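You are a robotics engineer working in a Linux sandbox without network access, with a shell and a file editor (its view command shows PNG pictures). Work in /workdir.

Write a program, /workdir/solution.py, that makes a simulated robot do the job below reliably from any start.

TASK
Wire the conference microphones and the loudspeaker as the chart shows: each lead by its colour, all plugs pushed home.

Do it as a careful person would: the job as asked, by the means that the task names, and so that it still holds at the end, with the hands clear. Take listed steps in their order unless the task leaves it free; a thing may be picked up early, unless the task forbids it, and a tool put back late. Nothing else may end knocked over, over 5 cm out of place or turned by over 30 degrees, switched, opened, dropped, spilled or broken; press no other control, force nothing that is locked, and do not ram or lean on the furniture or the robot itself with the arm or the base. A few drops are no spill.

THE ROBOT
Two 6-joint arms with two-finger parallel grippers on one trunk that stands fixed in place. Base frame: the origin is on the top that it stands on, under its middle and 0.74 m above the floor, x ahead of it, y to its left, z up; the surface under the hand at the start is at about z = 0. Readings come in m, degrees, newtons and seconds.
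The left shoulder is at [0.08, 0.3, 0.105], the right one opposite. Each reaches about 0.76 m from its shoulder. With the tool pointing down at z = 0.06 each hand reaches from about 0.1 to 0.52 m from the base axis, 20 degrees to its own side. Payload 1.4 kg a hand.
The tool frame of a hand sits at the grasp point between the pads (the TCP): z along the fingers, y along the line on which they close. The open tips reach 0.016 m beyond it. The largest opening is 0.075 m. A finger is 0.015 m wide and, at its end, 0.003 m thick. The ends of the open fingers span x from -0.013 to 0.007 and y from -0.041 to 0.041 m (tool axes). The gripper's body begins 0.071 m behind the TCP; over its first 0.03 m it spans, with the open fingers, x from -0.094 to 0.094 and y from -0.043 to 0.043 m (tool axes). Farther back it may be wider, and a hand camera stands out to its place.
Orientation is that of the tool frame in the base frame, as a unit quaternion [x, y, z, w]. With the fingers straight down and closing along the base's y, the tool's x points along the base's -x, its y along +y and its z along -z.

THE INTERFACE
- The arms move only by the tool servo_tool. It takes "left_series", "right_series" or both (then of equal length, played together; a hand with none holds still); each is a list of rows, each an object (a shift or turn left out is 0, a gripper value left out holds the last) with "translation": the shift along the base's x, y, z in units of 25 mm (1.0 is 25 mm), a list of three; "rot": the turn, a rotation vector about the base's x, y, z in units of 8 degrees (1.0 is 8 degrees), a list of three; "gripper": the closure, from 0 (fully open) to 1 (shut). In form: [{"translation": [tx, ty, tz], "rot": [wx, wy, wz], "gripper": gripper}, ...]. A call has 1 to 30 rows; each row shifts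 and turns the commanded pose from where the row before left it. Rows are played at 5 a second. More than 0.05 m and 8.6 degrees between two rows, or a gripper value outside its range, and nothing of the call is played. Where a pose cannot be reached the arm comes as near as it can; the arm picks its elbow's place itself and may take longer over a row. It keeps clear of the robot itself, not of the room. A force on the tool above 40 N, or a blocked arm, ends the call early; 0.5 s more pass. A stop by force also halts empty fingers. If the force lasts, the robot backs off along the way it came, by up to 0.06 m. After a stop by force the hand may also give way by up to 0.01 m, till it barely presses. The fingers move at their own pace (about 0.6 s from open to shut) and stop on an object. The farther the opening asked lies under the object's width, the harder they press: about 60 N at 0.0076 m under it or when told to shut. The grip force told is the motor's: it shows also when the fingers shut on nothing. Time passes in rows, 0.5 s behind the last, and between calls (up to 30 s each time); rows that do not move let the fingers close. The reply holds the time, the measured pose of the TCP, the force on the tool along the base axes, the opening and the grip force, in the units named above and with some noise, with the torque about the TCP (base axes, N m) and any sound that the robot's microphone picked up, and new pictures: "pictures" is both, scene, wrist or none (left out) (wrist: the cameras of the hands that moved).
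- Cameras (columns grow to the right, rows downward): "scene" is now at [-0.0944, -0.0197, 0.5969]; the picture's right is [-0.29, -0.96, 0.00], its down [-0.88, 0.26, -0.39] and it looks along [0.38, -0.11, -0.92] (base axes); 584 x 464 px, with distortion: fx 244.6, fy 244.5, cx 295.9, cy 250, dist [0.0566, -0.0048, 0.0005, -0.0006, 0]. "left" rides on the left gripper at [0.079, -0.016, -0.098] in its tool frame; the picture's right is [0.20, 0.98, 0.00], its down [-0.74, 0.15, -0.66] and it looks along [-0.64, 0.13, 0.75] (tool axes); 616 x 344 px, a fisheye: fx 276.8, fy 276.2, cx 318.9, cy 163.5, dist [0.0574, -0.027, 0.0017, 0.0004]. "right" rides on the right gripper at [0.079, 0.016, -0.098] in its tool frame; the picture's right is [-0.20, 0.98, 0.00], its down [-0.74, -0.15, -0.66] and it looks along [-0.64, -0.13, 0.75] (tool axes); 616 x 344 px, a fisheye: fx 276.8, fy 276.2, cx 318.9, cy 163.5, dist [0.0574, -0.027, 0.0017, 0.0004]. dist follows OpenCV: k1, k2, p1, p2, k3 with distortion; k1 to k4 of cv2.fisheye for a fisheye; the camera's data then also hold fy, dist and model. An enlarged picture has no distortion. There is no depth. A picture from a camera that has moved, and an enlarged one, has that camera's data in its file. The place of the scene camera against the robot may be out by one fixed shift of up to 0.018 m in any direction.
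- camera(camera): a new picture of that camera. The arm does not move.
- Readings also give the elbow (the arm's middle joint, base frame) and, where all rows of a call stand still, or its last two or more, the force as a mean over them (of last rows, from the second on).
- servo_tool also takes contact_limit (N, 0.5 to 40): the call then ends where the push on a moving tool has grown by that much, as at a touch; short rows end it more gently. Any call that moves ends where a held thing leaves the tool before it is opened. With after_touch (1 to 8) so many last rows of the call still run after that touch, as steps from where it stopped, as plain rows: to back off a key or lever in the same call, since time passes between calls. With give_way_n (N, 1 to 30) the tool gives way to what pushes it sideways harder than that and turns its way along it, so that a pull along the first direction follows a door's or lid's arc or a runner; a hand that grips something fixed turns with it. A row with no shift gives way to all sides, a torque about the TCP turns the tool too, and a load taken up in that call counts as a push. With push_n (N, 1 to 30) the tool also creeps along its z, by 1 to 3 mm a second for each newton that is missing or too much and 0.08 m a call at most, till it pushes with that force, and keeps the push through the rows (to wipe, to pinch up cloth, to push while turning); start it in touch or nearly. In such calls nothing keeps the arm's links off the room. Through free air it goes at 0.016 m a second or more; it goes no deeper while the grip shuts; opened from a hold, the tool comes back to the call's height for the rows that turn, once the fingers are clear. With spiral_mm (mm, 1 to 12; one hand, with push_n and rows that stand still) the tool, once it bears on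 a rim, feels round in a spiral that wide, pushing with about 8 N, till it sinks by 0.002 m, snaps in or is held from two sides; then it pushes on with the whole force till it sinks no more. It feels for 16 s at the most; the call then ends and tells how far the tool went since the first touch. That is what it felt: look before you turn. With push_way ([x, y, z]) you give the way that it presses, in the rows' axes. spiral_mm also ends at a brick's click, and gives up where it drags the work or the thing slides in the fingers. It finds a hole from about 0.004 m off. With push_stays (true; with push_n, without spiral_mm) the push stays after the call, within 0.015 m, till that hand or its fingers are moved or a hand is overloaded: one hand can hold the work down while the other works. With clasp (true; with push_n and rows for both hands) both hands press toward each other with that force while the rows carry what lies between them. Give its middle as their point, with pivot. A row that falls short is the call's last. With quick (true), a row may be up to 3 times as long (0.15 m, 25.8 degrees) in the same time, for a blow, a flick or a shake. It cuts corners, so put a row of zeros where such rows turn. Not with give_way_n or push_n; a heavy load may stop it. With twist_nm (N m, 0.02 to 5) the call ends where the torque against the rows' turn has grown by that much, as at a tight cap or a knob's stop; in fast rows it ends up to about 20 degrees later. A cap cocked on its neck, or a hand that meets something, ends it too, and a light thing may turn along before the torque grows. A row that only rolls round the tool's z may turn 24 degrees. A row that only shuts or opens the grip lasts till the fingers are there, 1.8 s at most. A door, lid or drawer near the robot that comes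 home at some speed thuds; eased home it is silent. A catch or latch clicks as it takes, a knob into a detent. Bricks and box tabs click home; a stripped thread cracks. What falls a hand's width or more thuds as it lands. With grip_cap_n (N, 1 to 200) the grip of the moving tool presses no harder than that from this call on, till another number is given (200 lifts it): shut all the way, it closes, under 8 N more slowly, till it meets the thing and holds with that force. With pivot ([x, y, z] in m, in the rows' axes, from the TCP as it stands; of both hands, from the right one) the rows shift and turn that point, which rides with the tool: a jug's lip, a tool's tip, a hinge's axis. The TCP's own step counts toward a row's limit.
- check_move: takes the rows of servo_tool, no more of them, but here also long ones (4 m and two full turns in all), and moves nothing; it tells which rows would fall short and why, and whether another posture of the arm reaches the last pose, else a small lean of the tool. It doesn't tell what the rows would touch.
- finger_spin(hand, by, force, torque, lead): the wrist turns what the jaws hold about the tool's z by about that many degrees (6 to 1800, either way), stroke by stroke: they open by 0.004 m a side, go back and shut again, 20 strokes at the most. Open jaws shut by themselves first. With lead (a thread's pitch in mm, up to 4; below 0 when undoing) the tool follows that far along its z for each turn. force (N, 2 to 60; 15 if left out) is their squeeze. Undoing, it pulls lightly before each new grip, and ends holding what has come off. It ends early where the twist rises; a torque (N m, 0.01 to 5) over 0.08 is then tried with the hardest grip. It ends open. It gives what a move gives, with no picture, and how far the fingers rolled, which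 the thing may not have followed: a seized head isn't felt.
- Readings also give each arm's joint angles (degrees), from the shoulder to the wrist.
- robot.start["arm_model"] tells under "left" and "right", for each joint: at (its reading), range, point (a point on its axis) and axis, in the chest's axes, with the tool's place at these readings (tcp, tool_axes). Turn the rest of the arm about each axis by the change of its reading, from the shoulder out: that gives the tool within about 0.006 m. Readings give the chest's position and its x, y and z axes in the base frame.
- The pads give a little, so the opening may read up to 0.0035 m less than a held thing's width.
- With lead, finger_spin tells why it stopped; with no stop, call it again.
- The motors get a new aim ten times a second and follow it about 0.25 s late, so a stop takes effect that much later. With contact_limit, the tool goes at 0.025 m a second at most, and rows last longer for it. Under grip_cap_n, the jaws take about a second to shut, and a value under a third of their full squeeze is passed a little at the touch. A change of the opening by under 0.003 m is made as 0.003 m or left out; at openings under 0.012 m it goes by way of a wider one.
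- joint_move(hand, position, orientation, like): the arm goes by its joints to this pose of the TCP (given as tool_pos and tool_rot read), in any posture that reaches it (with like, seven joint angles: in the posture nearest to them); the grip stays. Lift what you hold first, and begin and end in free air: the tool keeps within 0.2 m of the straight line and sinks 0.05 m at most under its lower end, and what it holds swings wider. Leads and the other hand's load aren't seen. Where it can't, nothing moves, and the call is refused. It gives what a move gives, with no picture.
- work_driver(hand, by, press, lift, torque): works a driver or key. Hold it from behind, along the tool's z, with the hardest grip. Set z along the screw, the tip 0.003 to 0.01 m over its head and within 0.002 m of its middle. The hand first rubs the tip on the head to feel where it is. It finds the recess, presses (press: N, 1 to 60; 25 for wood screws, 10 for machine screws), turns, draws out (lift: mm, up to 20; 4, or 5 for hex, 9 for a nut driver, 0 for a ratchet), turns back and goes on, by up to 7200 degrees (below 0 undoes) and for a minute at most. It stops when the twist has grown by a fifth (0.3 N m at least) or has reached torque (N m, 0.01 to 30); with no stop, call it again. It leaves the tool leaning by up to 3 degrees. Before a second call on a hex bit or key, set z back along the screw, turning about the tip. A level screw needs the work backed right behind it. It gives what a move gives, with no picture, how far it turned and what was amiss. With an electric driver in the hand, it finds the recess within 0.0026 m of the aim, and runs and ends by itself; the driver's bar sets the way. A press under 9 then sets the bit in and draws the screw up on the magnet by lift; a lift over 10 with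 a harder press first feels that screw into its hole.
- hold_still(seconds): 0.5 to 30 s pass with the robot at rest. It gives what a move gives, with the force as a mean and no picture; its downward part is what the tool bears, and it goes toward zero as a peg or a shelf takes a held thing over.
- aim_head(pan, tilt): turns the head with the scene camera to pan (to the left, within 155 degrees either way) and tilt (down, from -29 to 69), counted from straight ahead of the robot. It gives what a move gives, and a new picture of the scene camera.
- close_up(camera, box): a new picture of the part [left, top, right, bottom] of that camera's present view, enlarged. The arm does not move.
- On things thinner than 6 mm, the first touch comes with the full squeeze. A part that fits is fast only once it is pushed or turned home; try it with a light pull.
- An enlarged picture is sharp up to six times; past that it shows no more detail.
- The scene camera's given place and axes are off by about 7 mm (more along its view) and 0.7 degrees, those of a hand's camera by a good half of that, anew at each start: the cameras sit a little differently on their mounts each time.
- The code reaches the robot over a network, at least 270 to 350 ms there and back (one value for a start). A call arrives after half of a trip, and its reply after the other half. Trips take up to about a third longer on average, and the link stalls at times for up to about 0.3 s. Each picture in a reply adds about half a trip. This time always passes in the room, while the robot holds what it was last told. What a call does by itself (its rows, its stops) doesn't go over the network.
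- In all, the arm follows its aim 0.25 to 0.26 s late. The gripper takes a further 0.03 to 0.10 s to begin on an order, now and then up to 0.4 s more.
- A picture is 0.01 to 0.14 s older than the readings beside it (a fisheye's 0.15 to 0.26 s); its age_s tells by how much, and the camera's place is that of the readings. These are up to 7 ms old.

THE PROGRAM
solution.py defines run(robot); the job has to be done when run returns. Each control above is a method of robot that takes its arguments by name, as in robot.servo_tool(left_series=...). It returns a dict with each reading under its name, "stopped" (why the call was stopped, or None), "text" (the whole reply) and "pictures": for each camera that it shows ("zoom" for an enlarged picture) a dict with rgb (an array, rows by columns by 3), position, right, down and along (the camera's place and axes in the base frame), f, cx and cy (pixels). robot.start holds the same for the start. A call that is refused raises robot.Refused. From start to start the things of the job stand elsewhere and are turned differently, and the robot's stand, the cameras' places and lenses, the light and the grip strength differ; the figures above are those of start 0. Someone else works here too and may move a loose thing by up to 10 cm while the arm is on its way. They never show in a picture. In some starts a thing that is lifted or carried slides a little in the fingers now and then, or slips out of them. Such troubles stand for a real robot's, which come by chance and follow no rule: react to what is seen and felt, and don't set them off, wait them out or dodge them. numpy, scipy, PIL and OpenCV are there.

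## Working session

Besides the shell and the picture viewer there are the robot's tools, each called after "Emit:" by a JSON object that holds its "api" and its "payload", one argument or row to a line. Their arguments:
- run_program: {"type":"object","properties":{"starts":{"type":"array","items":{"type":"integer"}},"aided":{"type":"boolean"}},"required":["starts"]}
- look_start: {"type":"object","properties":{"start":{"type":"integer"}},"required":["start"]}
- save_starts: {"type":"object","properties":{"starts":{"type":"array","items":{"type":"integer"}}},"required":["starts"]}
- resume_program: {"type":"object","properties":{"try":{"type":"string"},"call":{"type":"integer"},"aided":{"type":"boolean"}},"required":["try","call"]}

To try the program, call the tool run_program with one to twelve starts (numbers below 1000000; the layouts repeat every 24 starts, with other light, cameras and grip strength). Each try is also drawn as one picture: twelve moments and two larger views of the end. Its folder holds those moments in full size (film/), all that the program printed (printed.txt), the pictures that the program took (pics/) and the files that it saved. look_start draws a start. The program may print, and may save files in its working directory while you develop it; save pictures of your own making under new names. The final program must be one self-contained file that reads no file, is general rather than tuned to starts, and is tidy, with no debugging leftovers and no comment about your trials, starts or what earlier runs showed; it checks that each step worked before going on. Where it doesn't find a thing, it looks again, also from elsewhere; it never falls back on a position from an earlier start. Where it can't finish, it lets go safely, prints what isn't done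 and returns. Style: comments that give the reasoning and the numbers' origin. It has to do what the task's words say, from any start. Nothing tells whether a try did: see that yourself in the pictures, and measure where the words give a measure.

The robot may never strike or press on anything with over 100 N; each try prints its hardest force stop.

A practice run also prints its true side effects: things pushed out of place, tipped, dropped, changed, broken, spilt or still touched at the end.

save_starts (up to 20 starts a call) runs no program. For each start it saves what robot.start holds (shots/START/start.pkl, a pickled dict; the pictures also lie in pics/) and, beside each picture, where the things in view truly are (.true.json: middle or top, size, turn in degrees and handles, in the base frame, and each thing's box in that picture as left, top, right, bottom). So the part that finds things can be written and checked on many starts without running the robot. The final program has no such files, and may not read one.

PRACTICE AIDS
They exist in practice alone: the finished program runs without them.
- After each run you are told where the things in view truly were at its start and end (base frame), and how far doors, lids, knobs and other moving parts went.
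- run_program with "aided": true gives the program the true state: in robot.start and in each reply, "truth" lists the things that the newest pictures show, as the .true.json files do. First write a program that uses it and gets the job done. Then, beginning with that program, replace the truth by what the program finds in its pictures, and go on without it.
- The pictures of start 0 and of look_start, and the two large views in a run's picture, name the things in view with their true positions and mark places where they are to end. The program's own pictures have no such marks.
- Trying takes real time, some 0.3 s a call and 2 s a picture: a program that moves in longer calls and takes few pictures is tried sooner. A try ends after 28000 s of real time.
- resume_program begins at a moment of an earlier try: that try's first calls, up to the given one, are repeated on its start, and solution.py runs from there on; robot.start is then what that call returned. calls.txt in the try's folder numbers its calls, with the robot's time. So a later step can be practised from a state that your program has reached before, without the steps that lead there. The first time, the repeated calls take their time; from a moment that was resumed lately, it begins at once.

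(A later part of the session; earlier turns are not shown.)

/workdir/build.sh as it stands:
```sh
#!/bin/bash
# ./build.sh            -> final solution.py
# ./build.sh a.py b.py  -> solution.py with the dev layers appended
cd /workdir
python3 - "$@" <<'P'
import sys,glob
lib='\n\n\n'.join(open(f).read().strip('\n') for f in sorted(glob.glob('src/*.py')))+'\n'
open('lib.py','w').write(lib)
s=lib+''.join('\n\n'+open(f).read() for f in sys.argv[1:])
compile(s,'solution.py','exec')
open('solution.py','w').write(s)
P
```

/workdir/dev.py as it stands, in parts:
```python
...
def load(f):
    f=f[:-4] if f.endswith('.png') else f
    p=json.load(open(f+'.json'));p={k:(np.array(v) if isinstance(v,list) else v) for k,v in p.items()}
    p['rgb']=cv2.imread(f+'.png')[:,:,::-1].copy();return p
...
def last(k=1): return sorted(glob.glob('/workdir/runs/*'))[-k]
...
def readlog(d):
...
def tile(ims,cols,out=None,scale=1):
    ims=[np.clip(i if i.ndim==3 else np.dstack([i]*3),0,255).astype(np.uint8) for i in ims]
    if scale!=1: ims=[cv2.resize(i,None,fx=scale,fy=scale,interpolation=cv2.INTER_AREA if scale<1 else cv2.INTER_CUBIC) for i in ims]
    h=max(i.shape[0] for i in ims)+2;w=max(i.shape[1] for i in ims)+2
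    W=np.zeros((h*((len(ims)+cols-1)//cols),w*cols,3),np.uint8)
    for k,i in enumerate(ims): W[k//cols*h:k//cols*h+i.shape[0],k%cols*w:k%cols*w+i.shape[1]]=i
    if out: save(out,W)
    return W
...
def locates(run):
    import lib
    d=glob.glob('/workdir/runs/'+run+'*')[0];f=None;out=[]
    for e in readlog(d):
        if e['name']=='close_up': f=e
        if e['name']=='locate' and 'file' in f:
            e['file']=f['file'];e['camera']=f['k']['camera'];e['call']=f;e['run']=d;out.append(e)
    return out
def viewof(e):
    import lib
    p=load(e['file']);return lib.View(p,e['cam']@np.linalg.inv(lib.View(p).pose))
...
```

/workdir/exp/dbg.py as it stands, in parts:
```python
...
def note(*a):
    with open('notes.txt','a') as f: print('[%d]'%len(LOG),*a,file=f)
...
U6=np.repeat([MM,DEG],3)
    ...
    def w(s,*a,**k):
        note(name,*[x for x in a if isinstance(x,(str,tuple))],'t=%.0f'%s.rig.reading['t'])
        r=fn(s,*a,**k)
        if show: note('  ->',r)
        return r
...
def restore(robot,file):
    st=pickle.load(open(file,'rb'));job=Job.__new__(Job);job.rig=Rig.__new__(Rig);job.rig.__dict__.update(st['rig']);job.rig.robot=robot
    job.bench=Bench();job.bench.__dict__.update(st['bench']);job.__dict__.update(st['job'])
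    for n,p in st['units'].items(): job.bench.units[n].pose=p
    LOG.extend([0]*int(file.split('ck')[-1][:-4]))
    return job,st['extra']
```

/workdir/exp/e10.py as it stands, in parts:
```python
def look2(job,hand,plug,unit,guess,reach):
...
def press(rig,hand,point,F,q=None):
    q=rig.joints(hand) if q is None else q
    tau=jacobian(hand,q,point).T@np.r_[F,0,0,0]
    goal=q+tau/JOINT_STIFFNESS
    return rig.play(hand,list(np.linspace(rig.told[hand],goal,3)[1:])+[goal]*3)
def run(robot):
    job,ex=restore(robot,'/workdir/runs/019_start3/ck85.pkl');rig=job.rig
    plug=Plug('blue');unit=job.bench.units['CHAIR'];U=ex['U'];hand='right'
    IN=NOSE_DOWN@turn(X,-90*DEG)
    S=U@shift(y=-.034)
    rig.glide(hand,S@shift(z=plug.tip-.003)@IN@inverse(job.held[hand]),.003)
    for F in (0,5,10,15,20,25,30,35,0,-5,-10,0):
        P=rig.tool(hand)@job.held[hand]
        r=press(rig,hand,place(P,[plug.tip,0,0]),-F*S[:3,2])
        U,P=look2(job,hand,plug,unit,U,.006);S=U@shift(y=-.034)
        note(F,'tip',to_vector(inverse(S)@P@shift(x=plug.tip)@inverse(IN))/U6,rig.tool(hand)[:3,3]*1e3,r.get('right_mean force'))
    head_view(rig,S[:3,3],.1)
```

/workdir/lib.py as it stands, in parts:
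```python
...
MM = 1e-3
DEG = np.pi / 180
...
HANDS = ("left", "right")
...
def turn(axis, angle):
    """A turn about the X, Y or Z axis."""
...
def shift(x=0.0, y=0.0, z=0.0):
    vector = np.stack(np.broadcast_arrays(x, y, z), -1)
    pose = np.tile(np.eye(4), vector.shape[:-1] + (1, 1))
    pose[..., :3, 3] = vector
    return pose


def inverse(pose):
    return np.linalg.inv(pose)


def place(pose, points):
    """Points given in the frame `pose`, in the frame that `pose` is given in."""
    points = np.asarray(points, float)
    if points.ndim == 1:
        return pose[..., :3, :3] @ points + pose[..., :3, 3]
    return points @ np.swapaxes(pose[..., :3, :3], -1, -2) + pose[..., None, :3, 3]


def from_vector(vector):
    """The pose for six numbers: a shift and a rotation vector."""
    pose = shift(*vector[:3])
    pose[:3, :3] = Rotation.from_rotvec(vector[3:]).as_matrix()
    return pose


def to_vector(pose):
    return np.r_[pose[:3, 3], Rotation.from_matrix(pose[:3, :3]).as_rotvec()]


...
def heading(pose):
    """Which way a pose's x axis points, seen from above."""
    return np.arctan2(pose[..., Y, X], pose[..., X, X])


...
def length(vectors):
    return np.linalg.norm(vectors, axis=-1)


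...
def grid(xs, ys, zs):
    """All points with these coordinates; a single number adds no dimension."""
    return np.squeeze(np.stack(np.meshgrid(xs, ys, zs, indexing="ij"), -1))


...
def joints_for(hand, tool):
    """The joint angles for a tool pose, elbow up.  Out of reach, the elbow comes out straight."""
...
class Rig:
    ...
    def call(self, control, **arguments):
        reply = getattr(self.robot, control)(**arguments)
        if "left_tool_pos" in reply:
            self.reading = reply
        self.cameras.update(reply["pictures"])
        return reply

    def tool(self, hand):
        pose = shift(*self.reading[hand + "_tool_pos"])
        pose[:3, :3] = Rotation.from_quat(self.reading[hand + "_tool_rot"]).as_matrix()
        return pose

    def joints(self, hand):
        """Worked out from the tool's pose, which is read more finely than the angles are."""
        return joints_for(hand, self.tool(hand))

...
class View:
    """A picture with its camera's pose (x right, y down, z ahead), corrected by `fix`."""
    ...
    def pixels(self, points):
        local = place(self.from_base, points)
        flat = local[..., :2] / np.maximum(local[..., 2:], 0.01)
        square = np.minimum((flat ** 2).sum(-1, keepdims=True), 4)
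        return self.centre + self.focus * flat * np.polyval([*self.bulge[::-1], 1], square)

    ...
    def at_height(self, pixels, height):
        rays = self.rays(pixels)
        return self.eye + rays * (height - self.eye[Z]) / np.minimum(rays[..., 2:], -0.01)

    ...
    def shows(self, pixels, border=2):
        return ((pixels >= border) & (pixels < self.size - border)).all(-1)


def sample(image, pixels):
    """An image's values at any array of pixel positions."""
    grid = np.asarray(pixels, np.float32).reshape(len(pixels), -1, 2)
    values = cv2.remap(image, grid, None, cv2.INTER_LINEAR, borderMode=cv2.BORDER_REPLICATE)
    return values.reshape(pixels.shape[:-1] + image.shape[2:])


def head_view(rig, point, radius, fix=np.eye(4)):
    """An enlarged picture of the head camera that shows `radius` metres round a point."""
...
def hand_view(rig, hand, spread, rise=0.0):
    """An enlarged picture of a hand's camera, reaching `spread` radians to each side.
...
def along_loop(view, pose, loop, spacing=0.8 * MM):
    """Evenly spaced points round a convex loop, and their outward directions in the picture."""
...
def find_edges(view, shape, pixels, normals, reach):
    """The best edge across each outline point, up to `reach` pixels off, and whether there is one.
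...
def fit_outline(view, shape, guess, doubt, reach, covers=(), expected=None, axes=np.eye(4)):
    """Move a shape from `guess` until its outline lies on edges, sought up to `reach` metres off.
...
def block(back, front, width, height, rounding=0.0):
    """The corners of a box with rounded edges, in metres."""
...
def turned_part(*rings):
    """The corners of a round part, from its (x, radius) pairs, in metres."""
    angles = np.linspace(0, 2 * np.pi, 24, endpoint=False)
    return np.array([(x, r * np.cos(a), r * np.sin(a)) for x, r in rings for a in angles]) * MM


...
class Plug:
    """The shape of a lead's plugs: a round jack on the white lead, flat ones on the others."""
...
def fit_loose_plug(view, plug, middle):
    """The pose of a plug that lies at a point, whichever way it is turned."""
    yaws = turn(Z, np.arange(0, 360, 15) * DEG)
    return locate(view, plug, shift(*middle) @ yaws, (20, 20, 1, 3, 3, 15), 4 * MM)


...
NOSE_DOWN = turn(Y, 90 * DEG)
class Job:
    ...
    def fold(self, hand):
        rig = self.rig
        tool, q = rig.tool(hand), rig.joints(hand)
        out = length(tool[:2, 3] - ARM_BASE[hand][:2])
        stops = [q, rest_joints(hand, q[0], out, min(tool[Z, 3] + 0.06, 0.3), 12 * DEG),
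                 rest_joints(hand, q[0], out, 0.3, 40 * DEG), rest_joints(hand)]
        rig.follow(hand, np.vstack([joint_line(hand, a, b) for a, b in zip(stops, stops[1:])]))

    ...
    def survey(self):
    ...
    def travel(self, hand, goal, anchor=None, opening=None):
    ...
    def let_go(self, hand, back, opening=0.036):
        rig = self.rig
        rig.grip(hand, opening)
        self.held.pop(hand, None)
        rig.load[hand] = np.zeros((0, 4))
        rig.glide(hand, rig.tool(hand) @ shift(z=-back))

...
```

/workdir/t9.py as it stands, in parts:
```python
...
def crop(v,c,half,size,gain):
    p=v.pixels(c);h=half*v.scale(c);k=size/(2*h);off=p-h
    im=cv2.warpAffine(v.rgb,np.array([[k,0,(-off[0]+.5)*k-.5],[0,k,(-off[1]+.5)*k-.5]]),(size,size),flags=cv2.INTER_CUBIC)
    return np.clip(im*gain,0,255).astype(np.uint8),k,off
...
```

View /workdir/v/a.png

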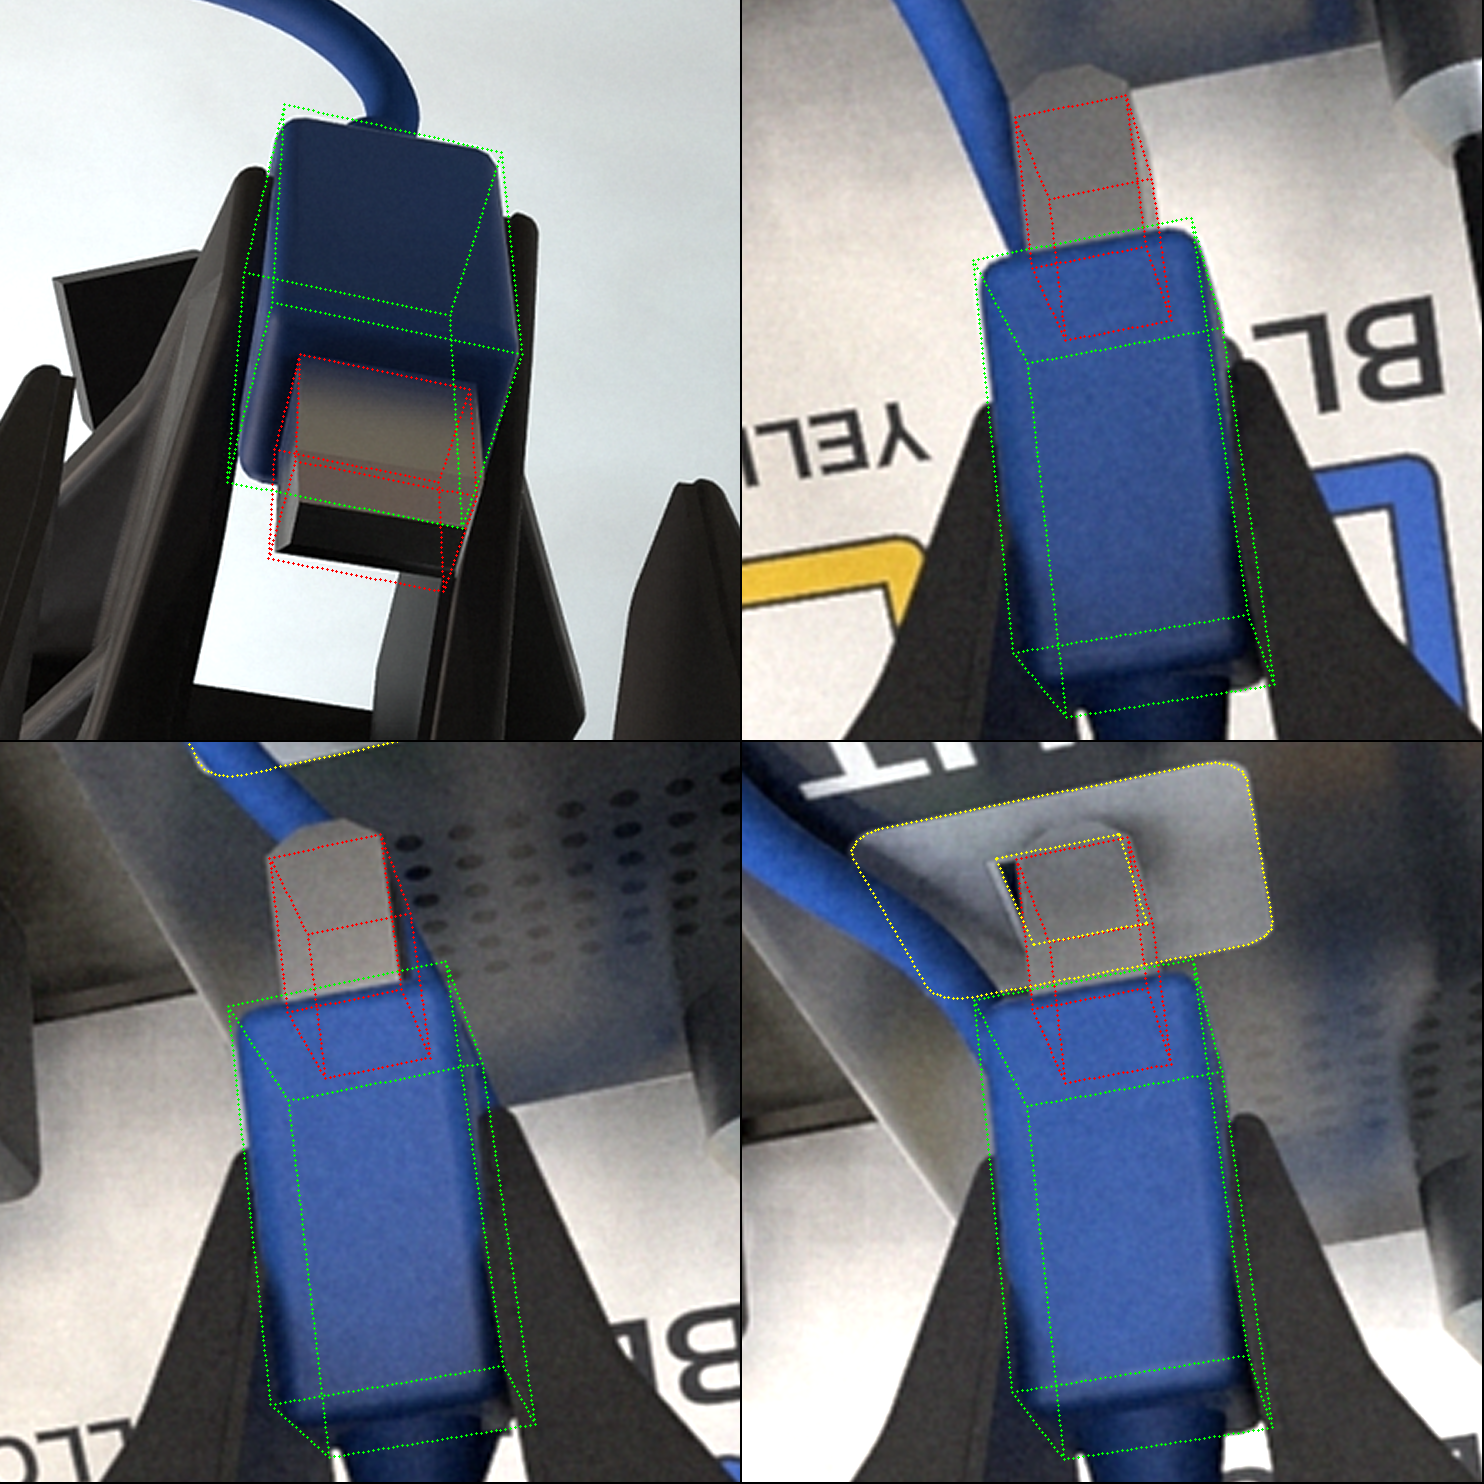

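```bash
cd /workdir && python3 - <<'E'
s=open('exp/e10.py').read()
s=s[:s.index('def run')]+'''
def run(robot):
    job,ex=restore(robot,'/workdir/runs/019_start3/ck85.pkl');rig=job.rig
    plug=Plug('blue');unit=job.bench.units['CHAIR'];U=ex['U'];hand='right'
    IN=NOSE_DOWN@turn(X,-90*DEG)
    S=U@shift(y=-.034)
    r=rig.call('servo_tool',right_series=[{}]*5,push_n=8,spiral_mm=4,push_way=[0,0,-1]);rig.told[hand]=rig.joints(hand)
    note(r['t'])
    U,P=look2(job,hand,plug,unit,U,.01);S=U@shift(y=-.034)
    for F in (0,5,10,15,20,25,30,35,0,-3,-6,0):
        P=rig.tool(hand)@job.held[hand]
        r=press(rig,hand,place(P,[plug.tip,0,0]),-F*S[:3,2])
        U,P=look2(job,hand,plug,unit,U,.015);S=U@shift(y=-.034)
        note(F,'tip',to_vector(inverse(S)@P@shift(x=plug.tip)@inverse(IN))/U6,rig.tool(hand)[:3,3]*1e3,r.get('right_mean force'))
    job.let_go(hand,.05)
    head_view(rig,S[:3,3],.1)
'''
open('exp/e11.py','w').write(s)
E
./build.sh exp/dbg.py exp/e11.py
```

```text
(no output)
```

Emit:
{"api": "resume_program", "payload": {
  "try": "019_start3",
  "call": 85
}}

```text
start 3: the program crashed; ended at 165 s after 17 calls; force stops 0; side effects: conf blue a is still touched; conf blue lead is still touched; picture: runs/021_start3/film.png
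truly, at the start (base frame, m): white lead middle [0.186, 0.178, 0.003]; white plug middle [0.275, 0.218, 0.008], turned -87.0 degrees; white plug middle [0.278, 0.146, 0.008], turned -87.0 degrees; red lead middle [0.236, 0.019, 0.003]; red plug middle [0.309, 0.082, 0.008], turned -71.0 degrees; red plug middle [0.332, 0.014, 0.008], turned -71.0 degrees; blue lead middle [0.218, -0.132, 0.003]; blue plug middle [0.308, -0.095, 0.008], turned -90.0 degrees; blue plug middle [0.308, -0.167, 0.008], turned -90.0 degrees; yellow lead middle [0.233, -0.309, 0.003]; yellow plug middle [0.327, -0.286, 0.008], turned -99.0 degrees; yellow plug middle [0.317, -0.358, 0.008], turned -98.0 degrees; loudspeaker middle [0.518, 0.249, 0.076], turned -79.0 degrees; guest microphone middle [0.463, -0.25, 0.115], turned -90.0 degrees; clerk microphone middle [0.46, -0.389, 0.115], turned -88.0 degrees; control unit middle [0.463, 0.08, 0.021], turned -90.0 degrees
truly, at the end (base frame, m): white lead middle [0.186, 0.178, 0.003]; white plug middle [0.275, 0.218, 0.008], turned -87.0 degrees; white plug middle [0.278, 0.146, 0.008], turned -87.0 degrees; red lead middle [0.236, 0.019, 0.003]; red plug middle [0.309, 0.082, 0.008], turned -71.0 degrees; red plug middle [0.332, 0.014, 0.008], turned -71.0 degrees; blue lead middle [0.391, -0.178, 0.043]; blue plug middle [0.433, -0.133, 0.055], turned 0.0 degrees; blue plug middle [0.386, -0.295, 0.009], turned -162.0 degrees; yellow lead middle [0.233, -0.309, 0.003]; yellow plug middle [0.327, -0.287, 0.008], turned -98.0 degrees; yellow plug middle [0.317, -0.358, 0.008], turned -98.0 degrees; chair microphone middle [0.461, -0.099, 0.115], turned -90.0 degrees; guest microphone middle [0.463, -0.25, 0.115], turned -90.0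 degrees; wiring chart middle [0.642, -0.08, 0.133], turned -90.0 degrees; control unit middle [0.463, 0.08, 0.021], turned -90.0 degrees
Traceback (most recent call last):
  File "solution.py", line 1231, in run
    r=press(rig,hand,place(P,[plug.tip,0,0]),-F*S[:3,2])
  File "solution.py", line 1219, in press
    return rig.play(hand,list(np.linspace(rig.told[hand],goal,3)[1:])+[goal]*3)
           ~~~~~~~~^^^^^^^^^^^^^^^^^^^^^^^^^^^^^^^^^^^^^^^^^^^^^^^^^^^^^^^^^^^^
  File "solution.py", line 293, in play
    raise Setback(f"the {hand} arm was stopped: {reply['stopped']}")
<run_path>.Setback: the right arm was stopped: stopped in row 5 (right hand): the arm was blocked; the commanded pose is now the measured one
```

```bash
cd /workdir && grep -v "  fit" runs/021_start3/notes.txt
```

```text
[86] EXTRA stopped in row 5 (right hand): it sank and bears again, or is held from two sides; the commanded pose is now the measured one {'the right tool went since the first touch': [0.003, -0.0006, -0.0075], 'stopped in row 5 (right hand)': 'it sank and bears again, or is held from two sides; the commanded pose is now the measured one'}
[86] 145.5
[89] 0 tip [ 2.  -0.5 -6.3 -0.4 -3.2 -0.3] [ 432.1 -137.1   67.1] [-0.47, 0.21, 0.35]
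[91] 5 tip [ 2.4 -0.5 -6.4 -0.4 -3.6 -0.2] [ 431.5 -137.1   66.3] [0.89, 0.06, 4.52]
[93] 10 tip [ 2.5 -0.5 -6.4 -0.4 -3.8 -0.2] [ 430.8 -136.9   65.8] [-0.56, -0.47, 8.6]
[95] 15 tip [ 2.3 -0.5 -7.1 -0.6 -4.  -0.3] [ 429.  -137.9   63.9] [0.59, 0.31, 12.69]
[96] EXTRA None {'heard': 'snap'}
[97] 20 tip [  2.8  -0.8 -11.9  -1.2  -4.9  -0.6] [ 428.3 -137.9   58.5] [-0.04, -0.08, 17.6]
[99] 25 tip [  3.   -0.8 -11.8  -1.2  -5.9  -0.4] [ 425.9 -140.    52.2] [0.64, 0.43, 21.8]
[101] 30 tip [  3.8  -0.9 -11.8  -1.4  -7.2  -0.8] [ 425.1 -140.    51.5] [-1.2, -1.13, 28.47]
[102] EXTRA stopped in row 5 (right hand): the arm was blocked; the commanded pose is now the measured one {'stopped in row 5 (right hand)': 'the arm was blocked; the commanded pose is now the measured one'}
```

```bash
cd /workdir && ls runs/018_start3/film runs/021_start3/film; python3 - <<'E'
from dev import *
F=sorted(glob.glob('runs/018_start3/film/*.png'))[5:12]+sorted(glob.glob('runs/021_start3/film/*.png'))[11:12]
I=[cv2.imread(f)[:,:,::-1] for f in F];print([i.shape for i in I])
s=I[0].shape[1]/584
tile([i[int(130*s):int(350*s),int(220*s):int(460*s)]*1.5 for i in I],4,'v/a.png',1.6/s)
E
```

```text
runs/018_start3/film:
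00_0s.png
01_12s.png
02_22s.png
03_28s.png
04_41s.png
05_54s.png
06_69s.png
07_81s.png
08_93s.png
09_98s.png
10_111s.png
11_124s.png

runs/021_start3/film:
00_132s.png
01_132s.png
02_145s.png
03_145s.png
04_145s.png
05_153s.png
06_153s.png
07_163s.png
08_163s.png
09_163s.png
10_165s.png
11_165s.png
[(400, 640, 3), (400, 640, 3), (400, 640, 3), (400, 640, 3), (400, 640, 3), (400, 640, 3), (400, 640, 3), (400, 640, 3)]
```

View /workdir/v/a.png

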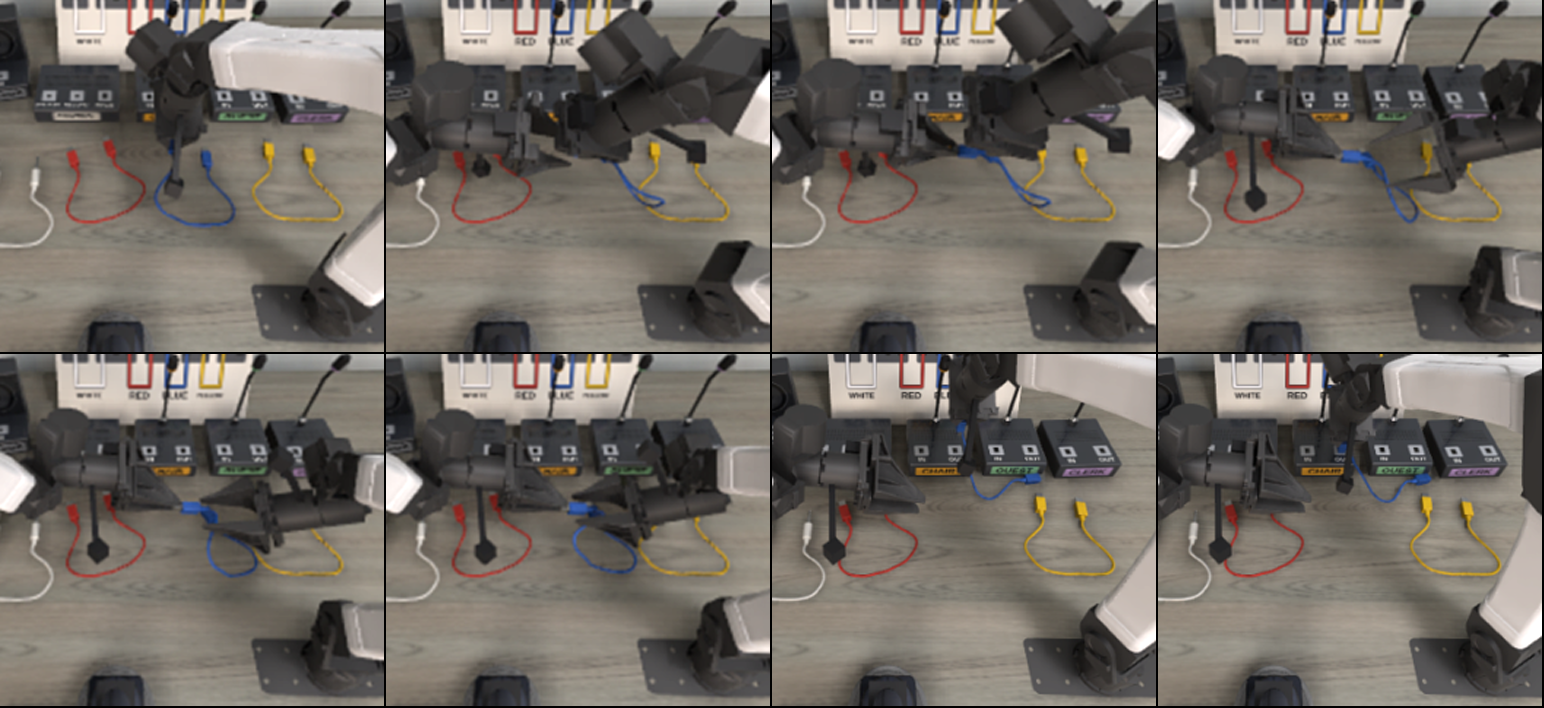

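```bash
cd /workdir && cat > exp/e12.py <<'E'
def run(robot):
    job=Job(robot);rig=job.rig
    for h in HANDS: job.fold(h)
    job.survey()
    for hand,colour,spot,yaw in (('right','yellow',(.317,-.358,.0075),90),('left','white',(.275,.218,.0075),-90),('left','red',(.309,.082,.0075),-90)):
        for k,tilt in enumerate((40,15)):
            R=turn(Z,yaw*DEG)@turn(Y,np.pi+tilt*DEG)
            cam=R@rig.mount[hand]
            T=shift(*(np.array(spot)-place(cam,[0,0,.21])))@R
            job.travel(hand,joints_for(hand,T))
            hand_view(rig,hand,.3,0)
E
./build.sh exp/dbg.py exp/e12.py
```

```text
(no output)
```

Emit:
{"api": "run_program", "payload": {
  "starts": [3]
}}

```text
start 3: the program ran to its end; ended at 37 s after 17 calls; force stops 0; side effects: none; picture: runs/022_start3/film.png
truly, at the start (base frame, m): white lead middle [0.186, 0.178, 0.003]; white plug middle [0.275, 0.218, 0.008], turned -87.0 degrees; white plug middle [0.278, 0.146, 0.008], turned -87.0 degrees; red lead middle [0.236, 0.019, 0.003]; red plug middle [0.309, 0.082, 0.008], turned -71.0 degrees; red plug middle [0.332, 0.014, 0.008], turned -71.0 degrees; blue lead middle [0.218, -0.132, 0.003]; blue plug middle [0.308, -0.095, 0.008], turned -90.0 degrees; blue plug middle [0.308, -0.167, 0.008], turned -90.0 degrees; yellow lead middle [0.233, -0.309, 0.003]; yellow plug middle [0.327, -0.286, 0.008], turned -99.0 degrees; yellow plug middle [0.317, -0.358, 0.008], turned -98.0 degrees; loudspeaker middle [0.518, 0.249, 0.076], turned -79.0 degrees; guest microphone middle [0.463, -0.25, 0.115], turned -90.0 degrees; clerk microphone middle [0.46, -0.389, 0.115], turned -88.0 degrees; control unit middle [0.463, 0.08, 0.021], turned -90.0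 degrees
truly, at the end (base frame, m): white lead middle [0.186, 0.178, 0.003]; white plug middle [0.275, 0.218, 0.008], turned -87.0 degrees; white plug middle [0.278, 0.146, 0.008], turned -87.0 degrees; red lead middle [0.236, 0.019, 0.003]; red plug middle [0.309, 0.082, 0.008], turned -71.0 degrees; red plug middle [0.332, 0.014, 0.008], turned -71.0 degrees; blue lead middle [0.218, -0.132, 0.003]; blue plug middle [0.308, -0.095, 0.008], turned -90.0 degrees; blue plug middle [0.308, -0.167, 0.008], turned -90.0 degrees; yellow lead middle [0.233, -0.309, 0.003]; yellow plug middle [0.327, -0.286, 0.008], turned -99.0 degrees; yellow plug middle [0.317, -0.358, 0.008], turned -98.0 degrees; clerk microphone middle [0.46, -0.389, 0.115], turned -88.0 degrees; control unit middle [0.463, 0.08, 0.021], turned -90.0 degrees; guest microphone middle [0.463, -0.25, 0.115], turned -90.0 degrees; loudspeaker middle [0.518, 0.249, 0.076], turned -79.0 degrees
```

```bash
cd /workdir && python3 - <<'E'
from dev import *
L=[e for e in readlog(last()) if e['name']=='close_up'][-6:]
tile([load(e['file'])['rgb']*1.4 for e in L[::2]+L[1::2]],3,'v/b.png',.8)
E
```

```text
(no output)
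```

View /workdir/v/b.png

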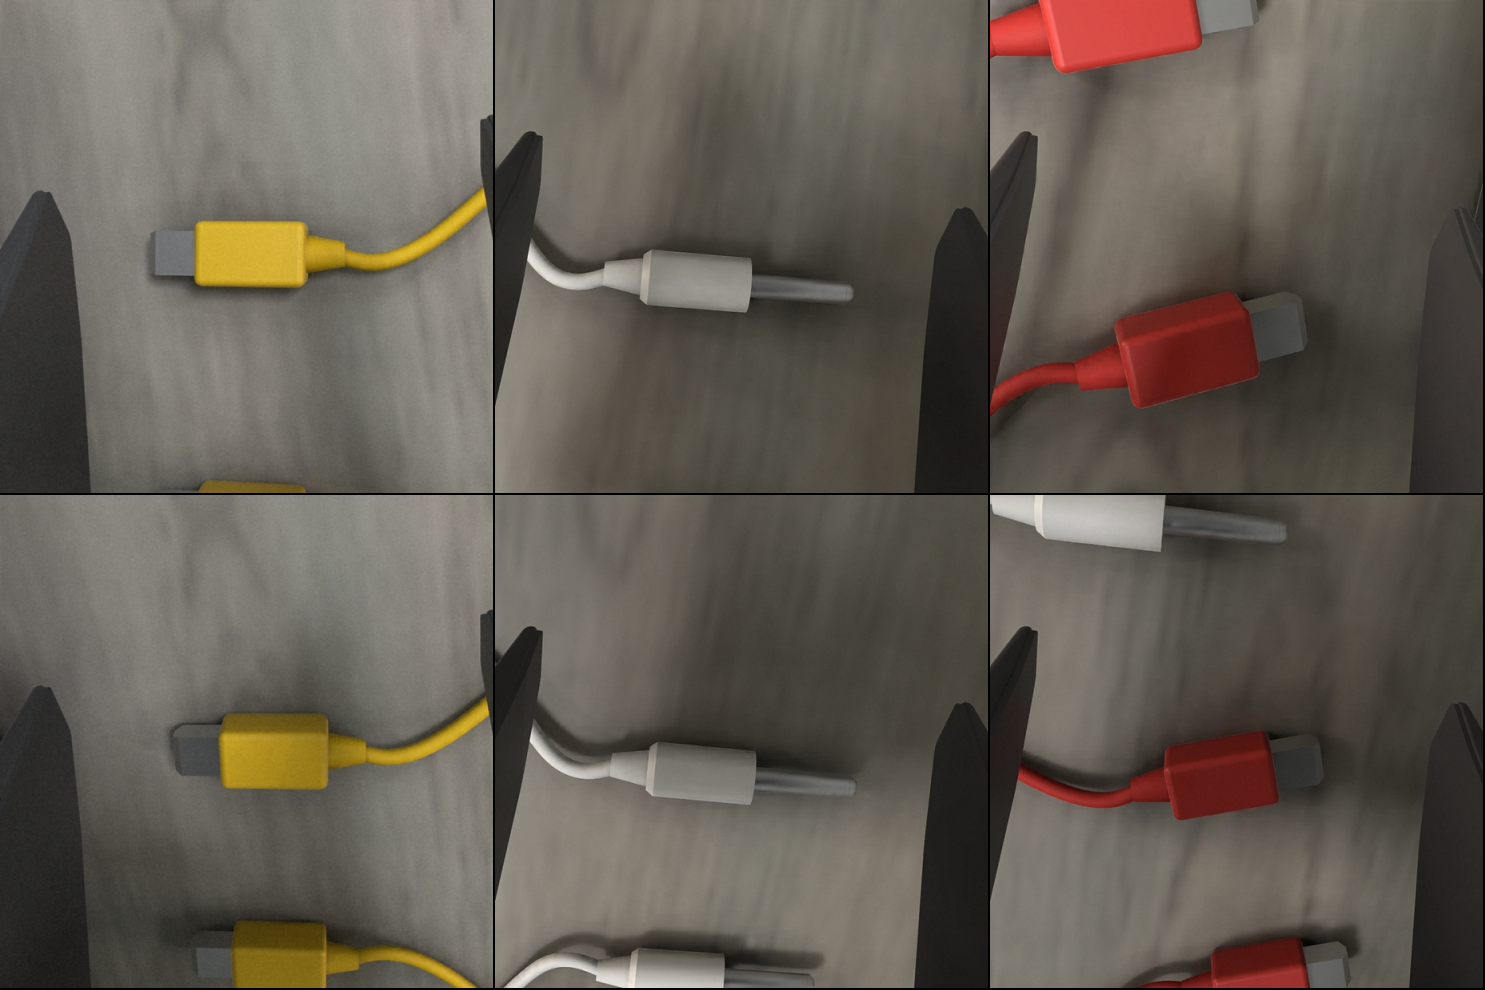

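```bash
cd /workdir && cat > t10.py <<'E'
from t9 import *
L=[e for e in readlog(glob.glob('runs/022*')[0]) if e['name']=='close_up'][-6:]
ims=[]
for k,col,px in ((0,'yellow',(251/.8,254/.8)),(2,'white',((697-495)/.8,281/.8))):
    v=View(load(L[k]['file']));pl=Plug(col)
    f=fit_loose_plug(v,pl,v.at_height(np.array(px),.0075));f=fit_outline(v,pl,f.pose,(20,20,20,3,3,5),.002)
    print(f.support,place(inverse(f.pose),v.eye)*1e3)
    xs=np.arange(-28,47,.05)*MM;ys=np.arange(12,-12,-.05)*MM
    im=sample(v.rgb,v.pixels(place(f.pose,grid(xs,ys,0)))).transpose(1,0,2)*1.5
    im=np.clip(im,0,255).astype(np.uint8).copy()
    for x in range(-28,47):
        for y in range(-11,12):
            cv2.circle(im,((x+28)*20,(12-y)*20),2 if x%5==0 and y%5==0 else 1 if x%5==0 or y%5==0 else 0,(255,0,0) if x==0 or y==0 else (0,0,255),-1)
    ims.append(im)
tile(ims,1,'v/a.png')
E
python3 t10.py
```

```text
0.9517837890073445 [-34.6  -3.7 203.1]
0.9668638676383065 [-23.9  14.8 206.7]
```

View /workdir/v/a.png

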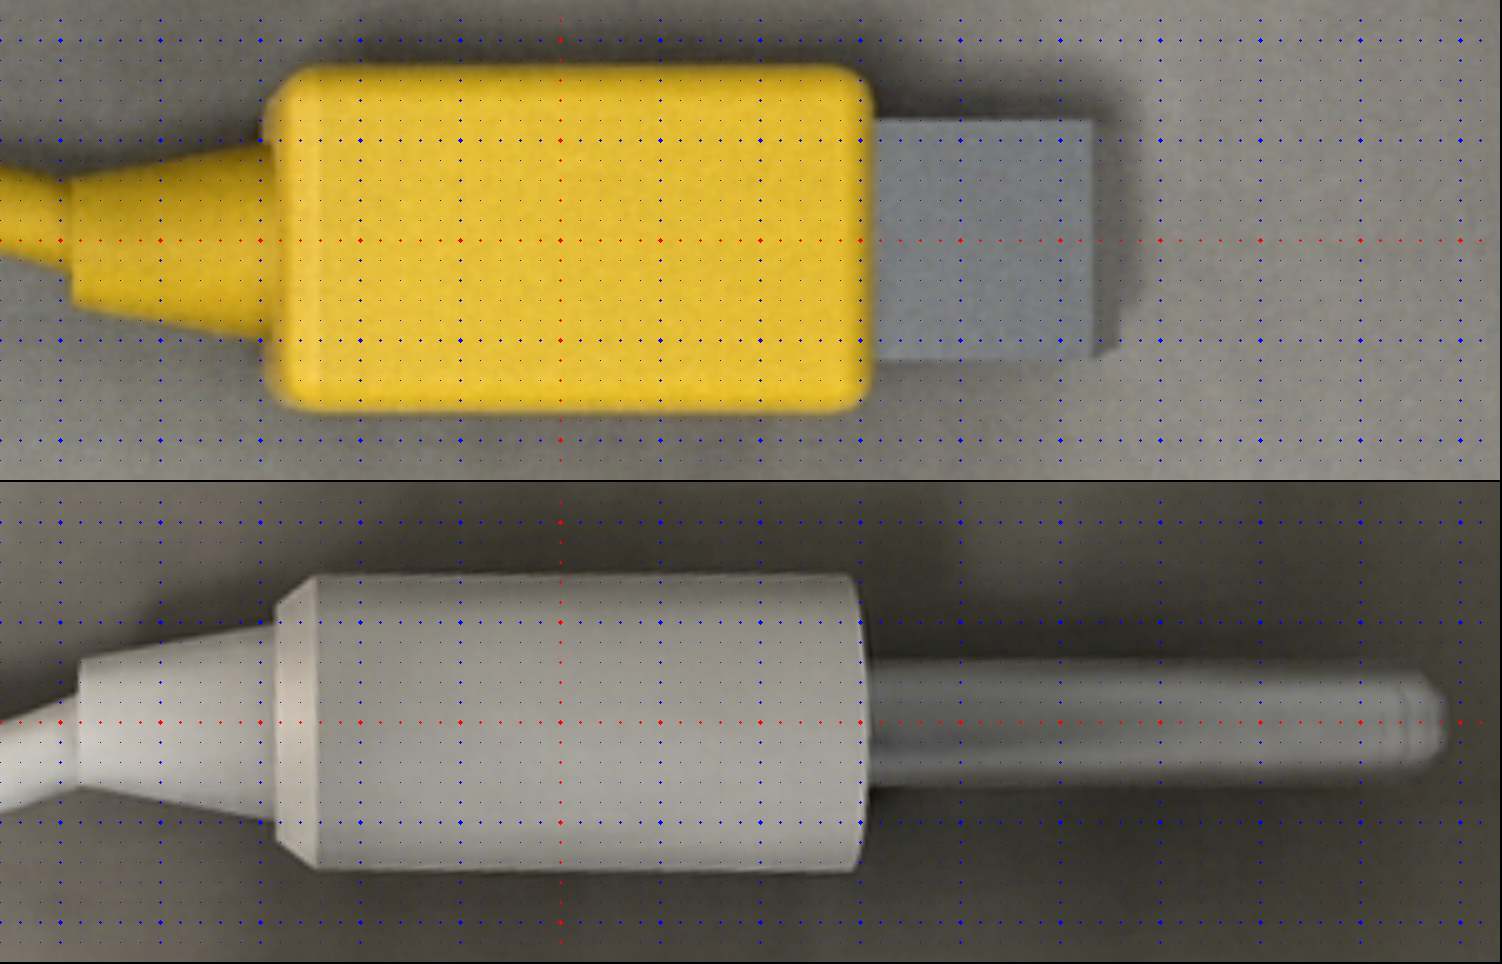

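```bash
cd /workdir && python3 - <<'E'
import json,glob,collections
C=collections.Counter()
for f in glob.glob('shots/*/pics/*.true.json'):
    for t in json.load(open(f))['things']:
        if 'size' in t: C[t['name'],tuple(t['size'])]+=1
for k in sorted(C): print(k,C[k])
E
cat > t11.py <<'E'
from t9 import *
from scipy.optimize import least_squares
def parts(p,rnd):
    if rnd:
        L,c,nl,tc,bl,r0,r1,rp=p
        return [turned_part((-L/2,7.5-c*.75),(-L/2+c,7.5),(L/2,7.5)),turned_part((-L/2-bl,r0),(-L/2,r1)),turned_part((L/2,rp),(L/2+nl-tc,rp),(L/2+nl,rp-tc))]
    L,r,nl,cl,ch,nw,nh,bl,r0,r1=p
    return [block(-L/2,L/2,17,15,r),turned_part((-L/2-bl,r0),(-L/2,r1)),np.vstack([block(L/2,L/2+nl-cl,nw,nh),block(L/2,L/2+nl,nw-.6,nh-2*ch)])]
def hulls(v,pose,P): return [cv2.convexHull(v.pixels(place(pose,x)).astype(np.float32))[:,0].astype(float) for x in P]
def sd(h,px):
    s=np.roll(h,-1,0)-h;k=length(s)>.05;s=s[k];h=h[k];n=s[:,::-1]*[1,-1]/length(s)[:,None];n*=np.sign(((h-h.mean(0))*n).sum())
    return ((px[:,None]-h)*n).sum(-1).max(1)
class S:
    signal=staticmethod(lambda rgb:np.sqrt(rgb+5)*20)
    contrast=staticmethod(lambda a,b:np.ones(a.shape[:-1]))
def edges(v,pose,P,reach):
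    H=hulls(v,pose,P);out=[];front=place(inverse(pose),v.eye)[0]>.0145
    for k in range(3):
        idx=cv2.convexHull(v.pixels(place(pose,P[k])).astype(np.float32),returnPoints=False)[:,0]
        pts,n=along_loop(v,pose,P[k][idx],.4*MM);px=v.pixels(place(pose,pts));ok=v.shows(px)&(pts[:,0]>P[1][:,0].min()+1e-4)
        for o in {0,1,2}-{k}:
            if (k==2 and front) or (o==2 and not front): continue
            ok&=sd(H[o],px+2*n)>0
        if ok.sum()==0: out.append(np.zeros((0,2)));continue
        e,f=find_edges(v,S,px[ok],n[ok],reach);out.append(e[f])
    return out
rnd=sys.argv[1]=='w'
V=[]
L=[e for e in readlog(glob.glob('runs/022*')[0]) if e['name']=='close_up'][-6:]
for k,col,px in ((0,'yellow',(251,254)),(1,'yellow',(274,256)),(2,'white',(202,281)),(3,'white',(207,278)),(4,'red',(197,350)),(5,'red',(231,280))):
    if (col=='white')!=rnd: continue
    v=View(load(L[k]['file']));pl=Plug(col);f=fit_loose_plug(v,pl,v.at_height(np.array(px)/.8,.0075))
    V.append([v,shift(*f.pose[:3,3])@turn(Z,heading(f.pose))])
if not rnd:
  for run,n in (('017',26),('017',36),('018',41),('018',51),('018',58),('018',64),('018',72),('019',77),('019',79),('019',81)):
    e=[e for e in locates(run) if e['n']==n][0];V.append([viewof(e),e['pose']])
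p=np.array([29,2,30,1.5,10,3,5,3.175] if rnd else [29,2,12.5,2,2,12,8,10,3,5],float)
for it,reach in enumerate((10,7,5,4,3,3,3,3)):
    E=[edges(v,pose,parts(p,rnd),reach) for v,pose in V]
    def res(x):
        P=parts(p+x[:len(p)],rnd);R=[x[:len(p)]*(100 if it<2 else 1),x[len(p):]*.2]
        for (v,pose),e,d in zip(V,E,x[len(p):].reshape(-1,6)):
            R+=[sd(h,q) for h,q in zip(hulls(v,pose@from_vector(d*U6),P),e)]
        return np.concatenate(R)
    x=np.zeros(len(p)+6*len(V))
    for _ in range(3):
        r=res(x);J=np.column_stack([(res(x+s)-r)/.02 for s in .02*np.eye(len(x))]);w=1/(1+(r/(reach/5))**2)**2;w[:len(x)]=1
        x-=np.linalg.solve((J.T*w)@J,(J.T*w)@r)
    p=p+x[:len(p)]
    for a,d in zip(V,x[len(p):].reshape(-1,6)): a[1]=a[1]@from_vector(d*U6)
    print(np.round(p,2).tolist(),np.median(abs(r)))
ims=[]
for v,pose in V:
    im,k,off=crop(v,place(pose,[.002,0,0]),.03,380,1.6)
    for h in hulls(v,pose,parts(p,rnd)): cv2.polylines(im,[np.rint(((h-off+.5)*k-.5)*16).astype(np.int32)],True,(0,255,0),1,cv2.LINE_AA,4)
    ims.append(im);print(place(inverse(pose),v.eye)*1e3)
tile(ims,4,'v/a.png')
E
python3 t11.py w; python3 t11.py f
```

```text
('blue plug', (0.017, 0.015, 0.052)) 180
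('chair microphone', (0.12, 0.13, 0.229)) 21
('clerk microphone', (0.12, 0.13, 0.229)) 90
('control unit', (0.17, 0.13, 0.042)) 84
('guest microphone', (0.12, 0.13, 0.229)) 81
('loudspeaker', (0.11, 0.13, 0.152)) 84
('red plug', (0.017, 0.015, 0.052)) 180
('white plug', (0.015, 0.015, 0.069)) 180
('yellow plug', (0.017, 0.015, 0.052)) 180
[29.0, 2.0, 30.0, 1.5, 10.0, 3.01, 5.0, 3.16] 0.3345570308198703
[28.99, 2.01, 30.0, 1.5, 10.0, 3.01, 5.01, 3.14] 0.20688254518783955
[28.87, 2.03, 29.26, 1.47, 10.03, 3.16, 5.01, 3.1] 0.10804824169186444
[28.84, 2.03, 29.13, 1.46, 10.03, 3.16, 5.02, 3.1] 0.09163342688982556
[28.77, 2.02, 29.06, 1.5, 10.03, 3.16, 5.02, 3.1] 0.08114528865003034
[28.79, 2.02, 29.03, 1.5, 10.03, 3.16, 5.03, 3.1] 0.08526180411173767
[28.78, 2.01, 29.01, 1.49, 10.03, 3.16, 5.03, 3.1] 0.08009550577318869
[28.78, 2.0, 29.01, 1.5, 10.03, 3.16, 5.03, 3.1] 0.08388798724858315
[-13.4 -24.7 209.1]
[-11.6 138.6 162.9]
[28.99, 2.02, 12.53, 1.99, 2.0, 11.98, 8.01, 10.01, 3.05, 5.03] 0.3436552417236669
[28.99, 2.04, 12.54, 1.98, 2.0, 11.96, 8.02, 10.02, 3.08, 5.04] 0.2567241742977311
[29.03, 2.09, 12.95, 2.12, 2.27, 11.78, 8.06, 9.87, 3.23, 5.04] 0.17881922971400144
[29.02, 2.12, 13.01, 2.18, 2.28, 11.75, 8.05, 9.87, 3.23, 5.04] 0.14568882884136092
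[29.0, 2.15, 13.01, 2.18, 2.22, 11.74, 8.04, 9.72, 3.25, 5.03] 0.13047023870093621
[28.98, 2.15, 13.02, 2.19, 2.2, 11.74, 8.04, 9.72, 3.25, 5.03] 0.1241658389992768
[28.97, 2.15, 13.02, 2.19, 2.19, 11.74, 8.04, 9.72, 3.25, 5.03] 0.12191879302083386
[28.96, 2.15, 13.02, 2.18, 2.21, 11.74, 8.04, 9.71, 3.25, 5.03] 0.12139234371002505
[-27.6  -5.8 206.2]
[ -9.  -96.6 190.2]
[-15.3  71.  160. ]
[ 13.1  88.4 192.5]
[-121.7   12.7   73.6]
[-114.7   11.4   72. ]
[187.3  27.1 -93.4]
[132.5  16.6 -75.5]
[-72.4 163.3  -3.8]
[-50.6 135.5  18.5]
[-44.3 121.9  22.4]
[-33.6 126.   14.2]
[-33.3 125.7  14.2]
[-32.7 127.2   5.8]
```

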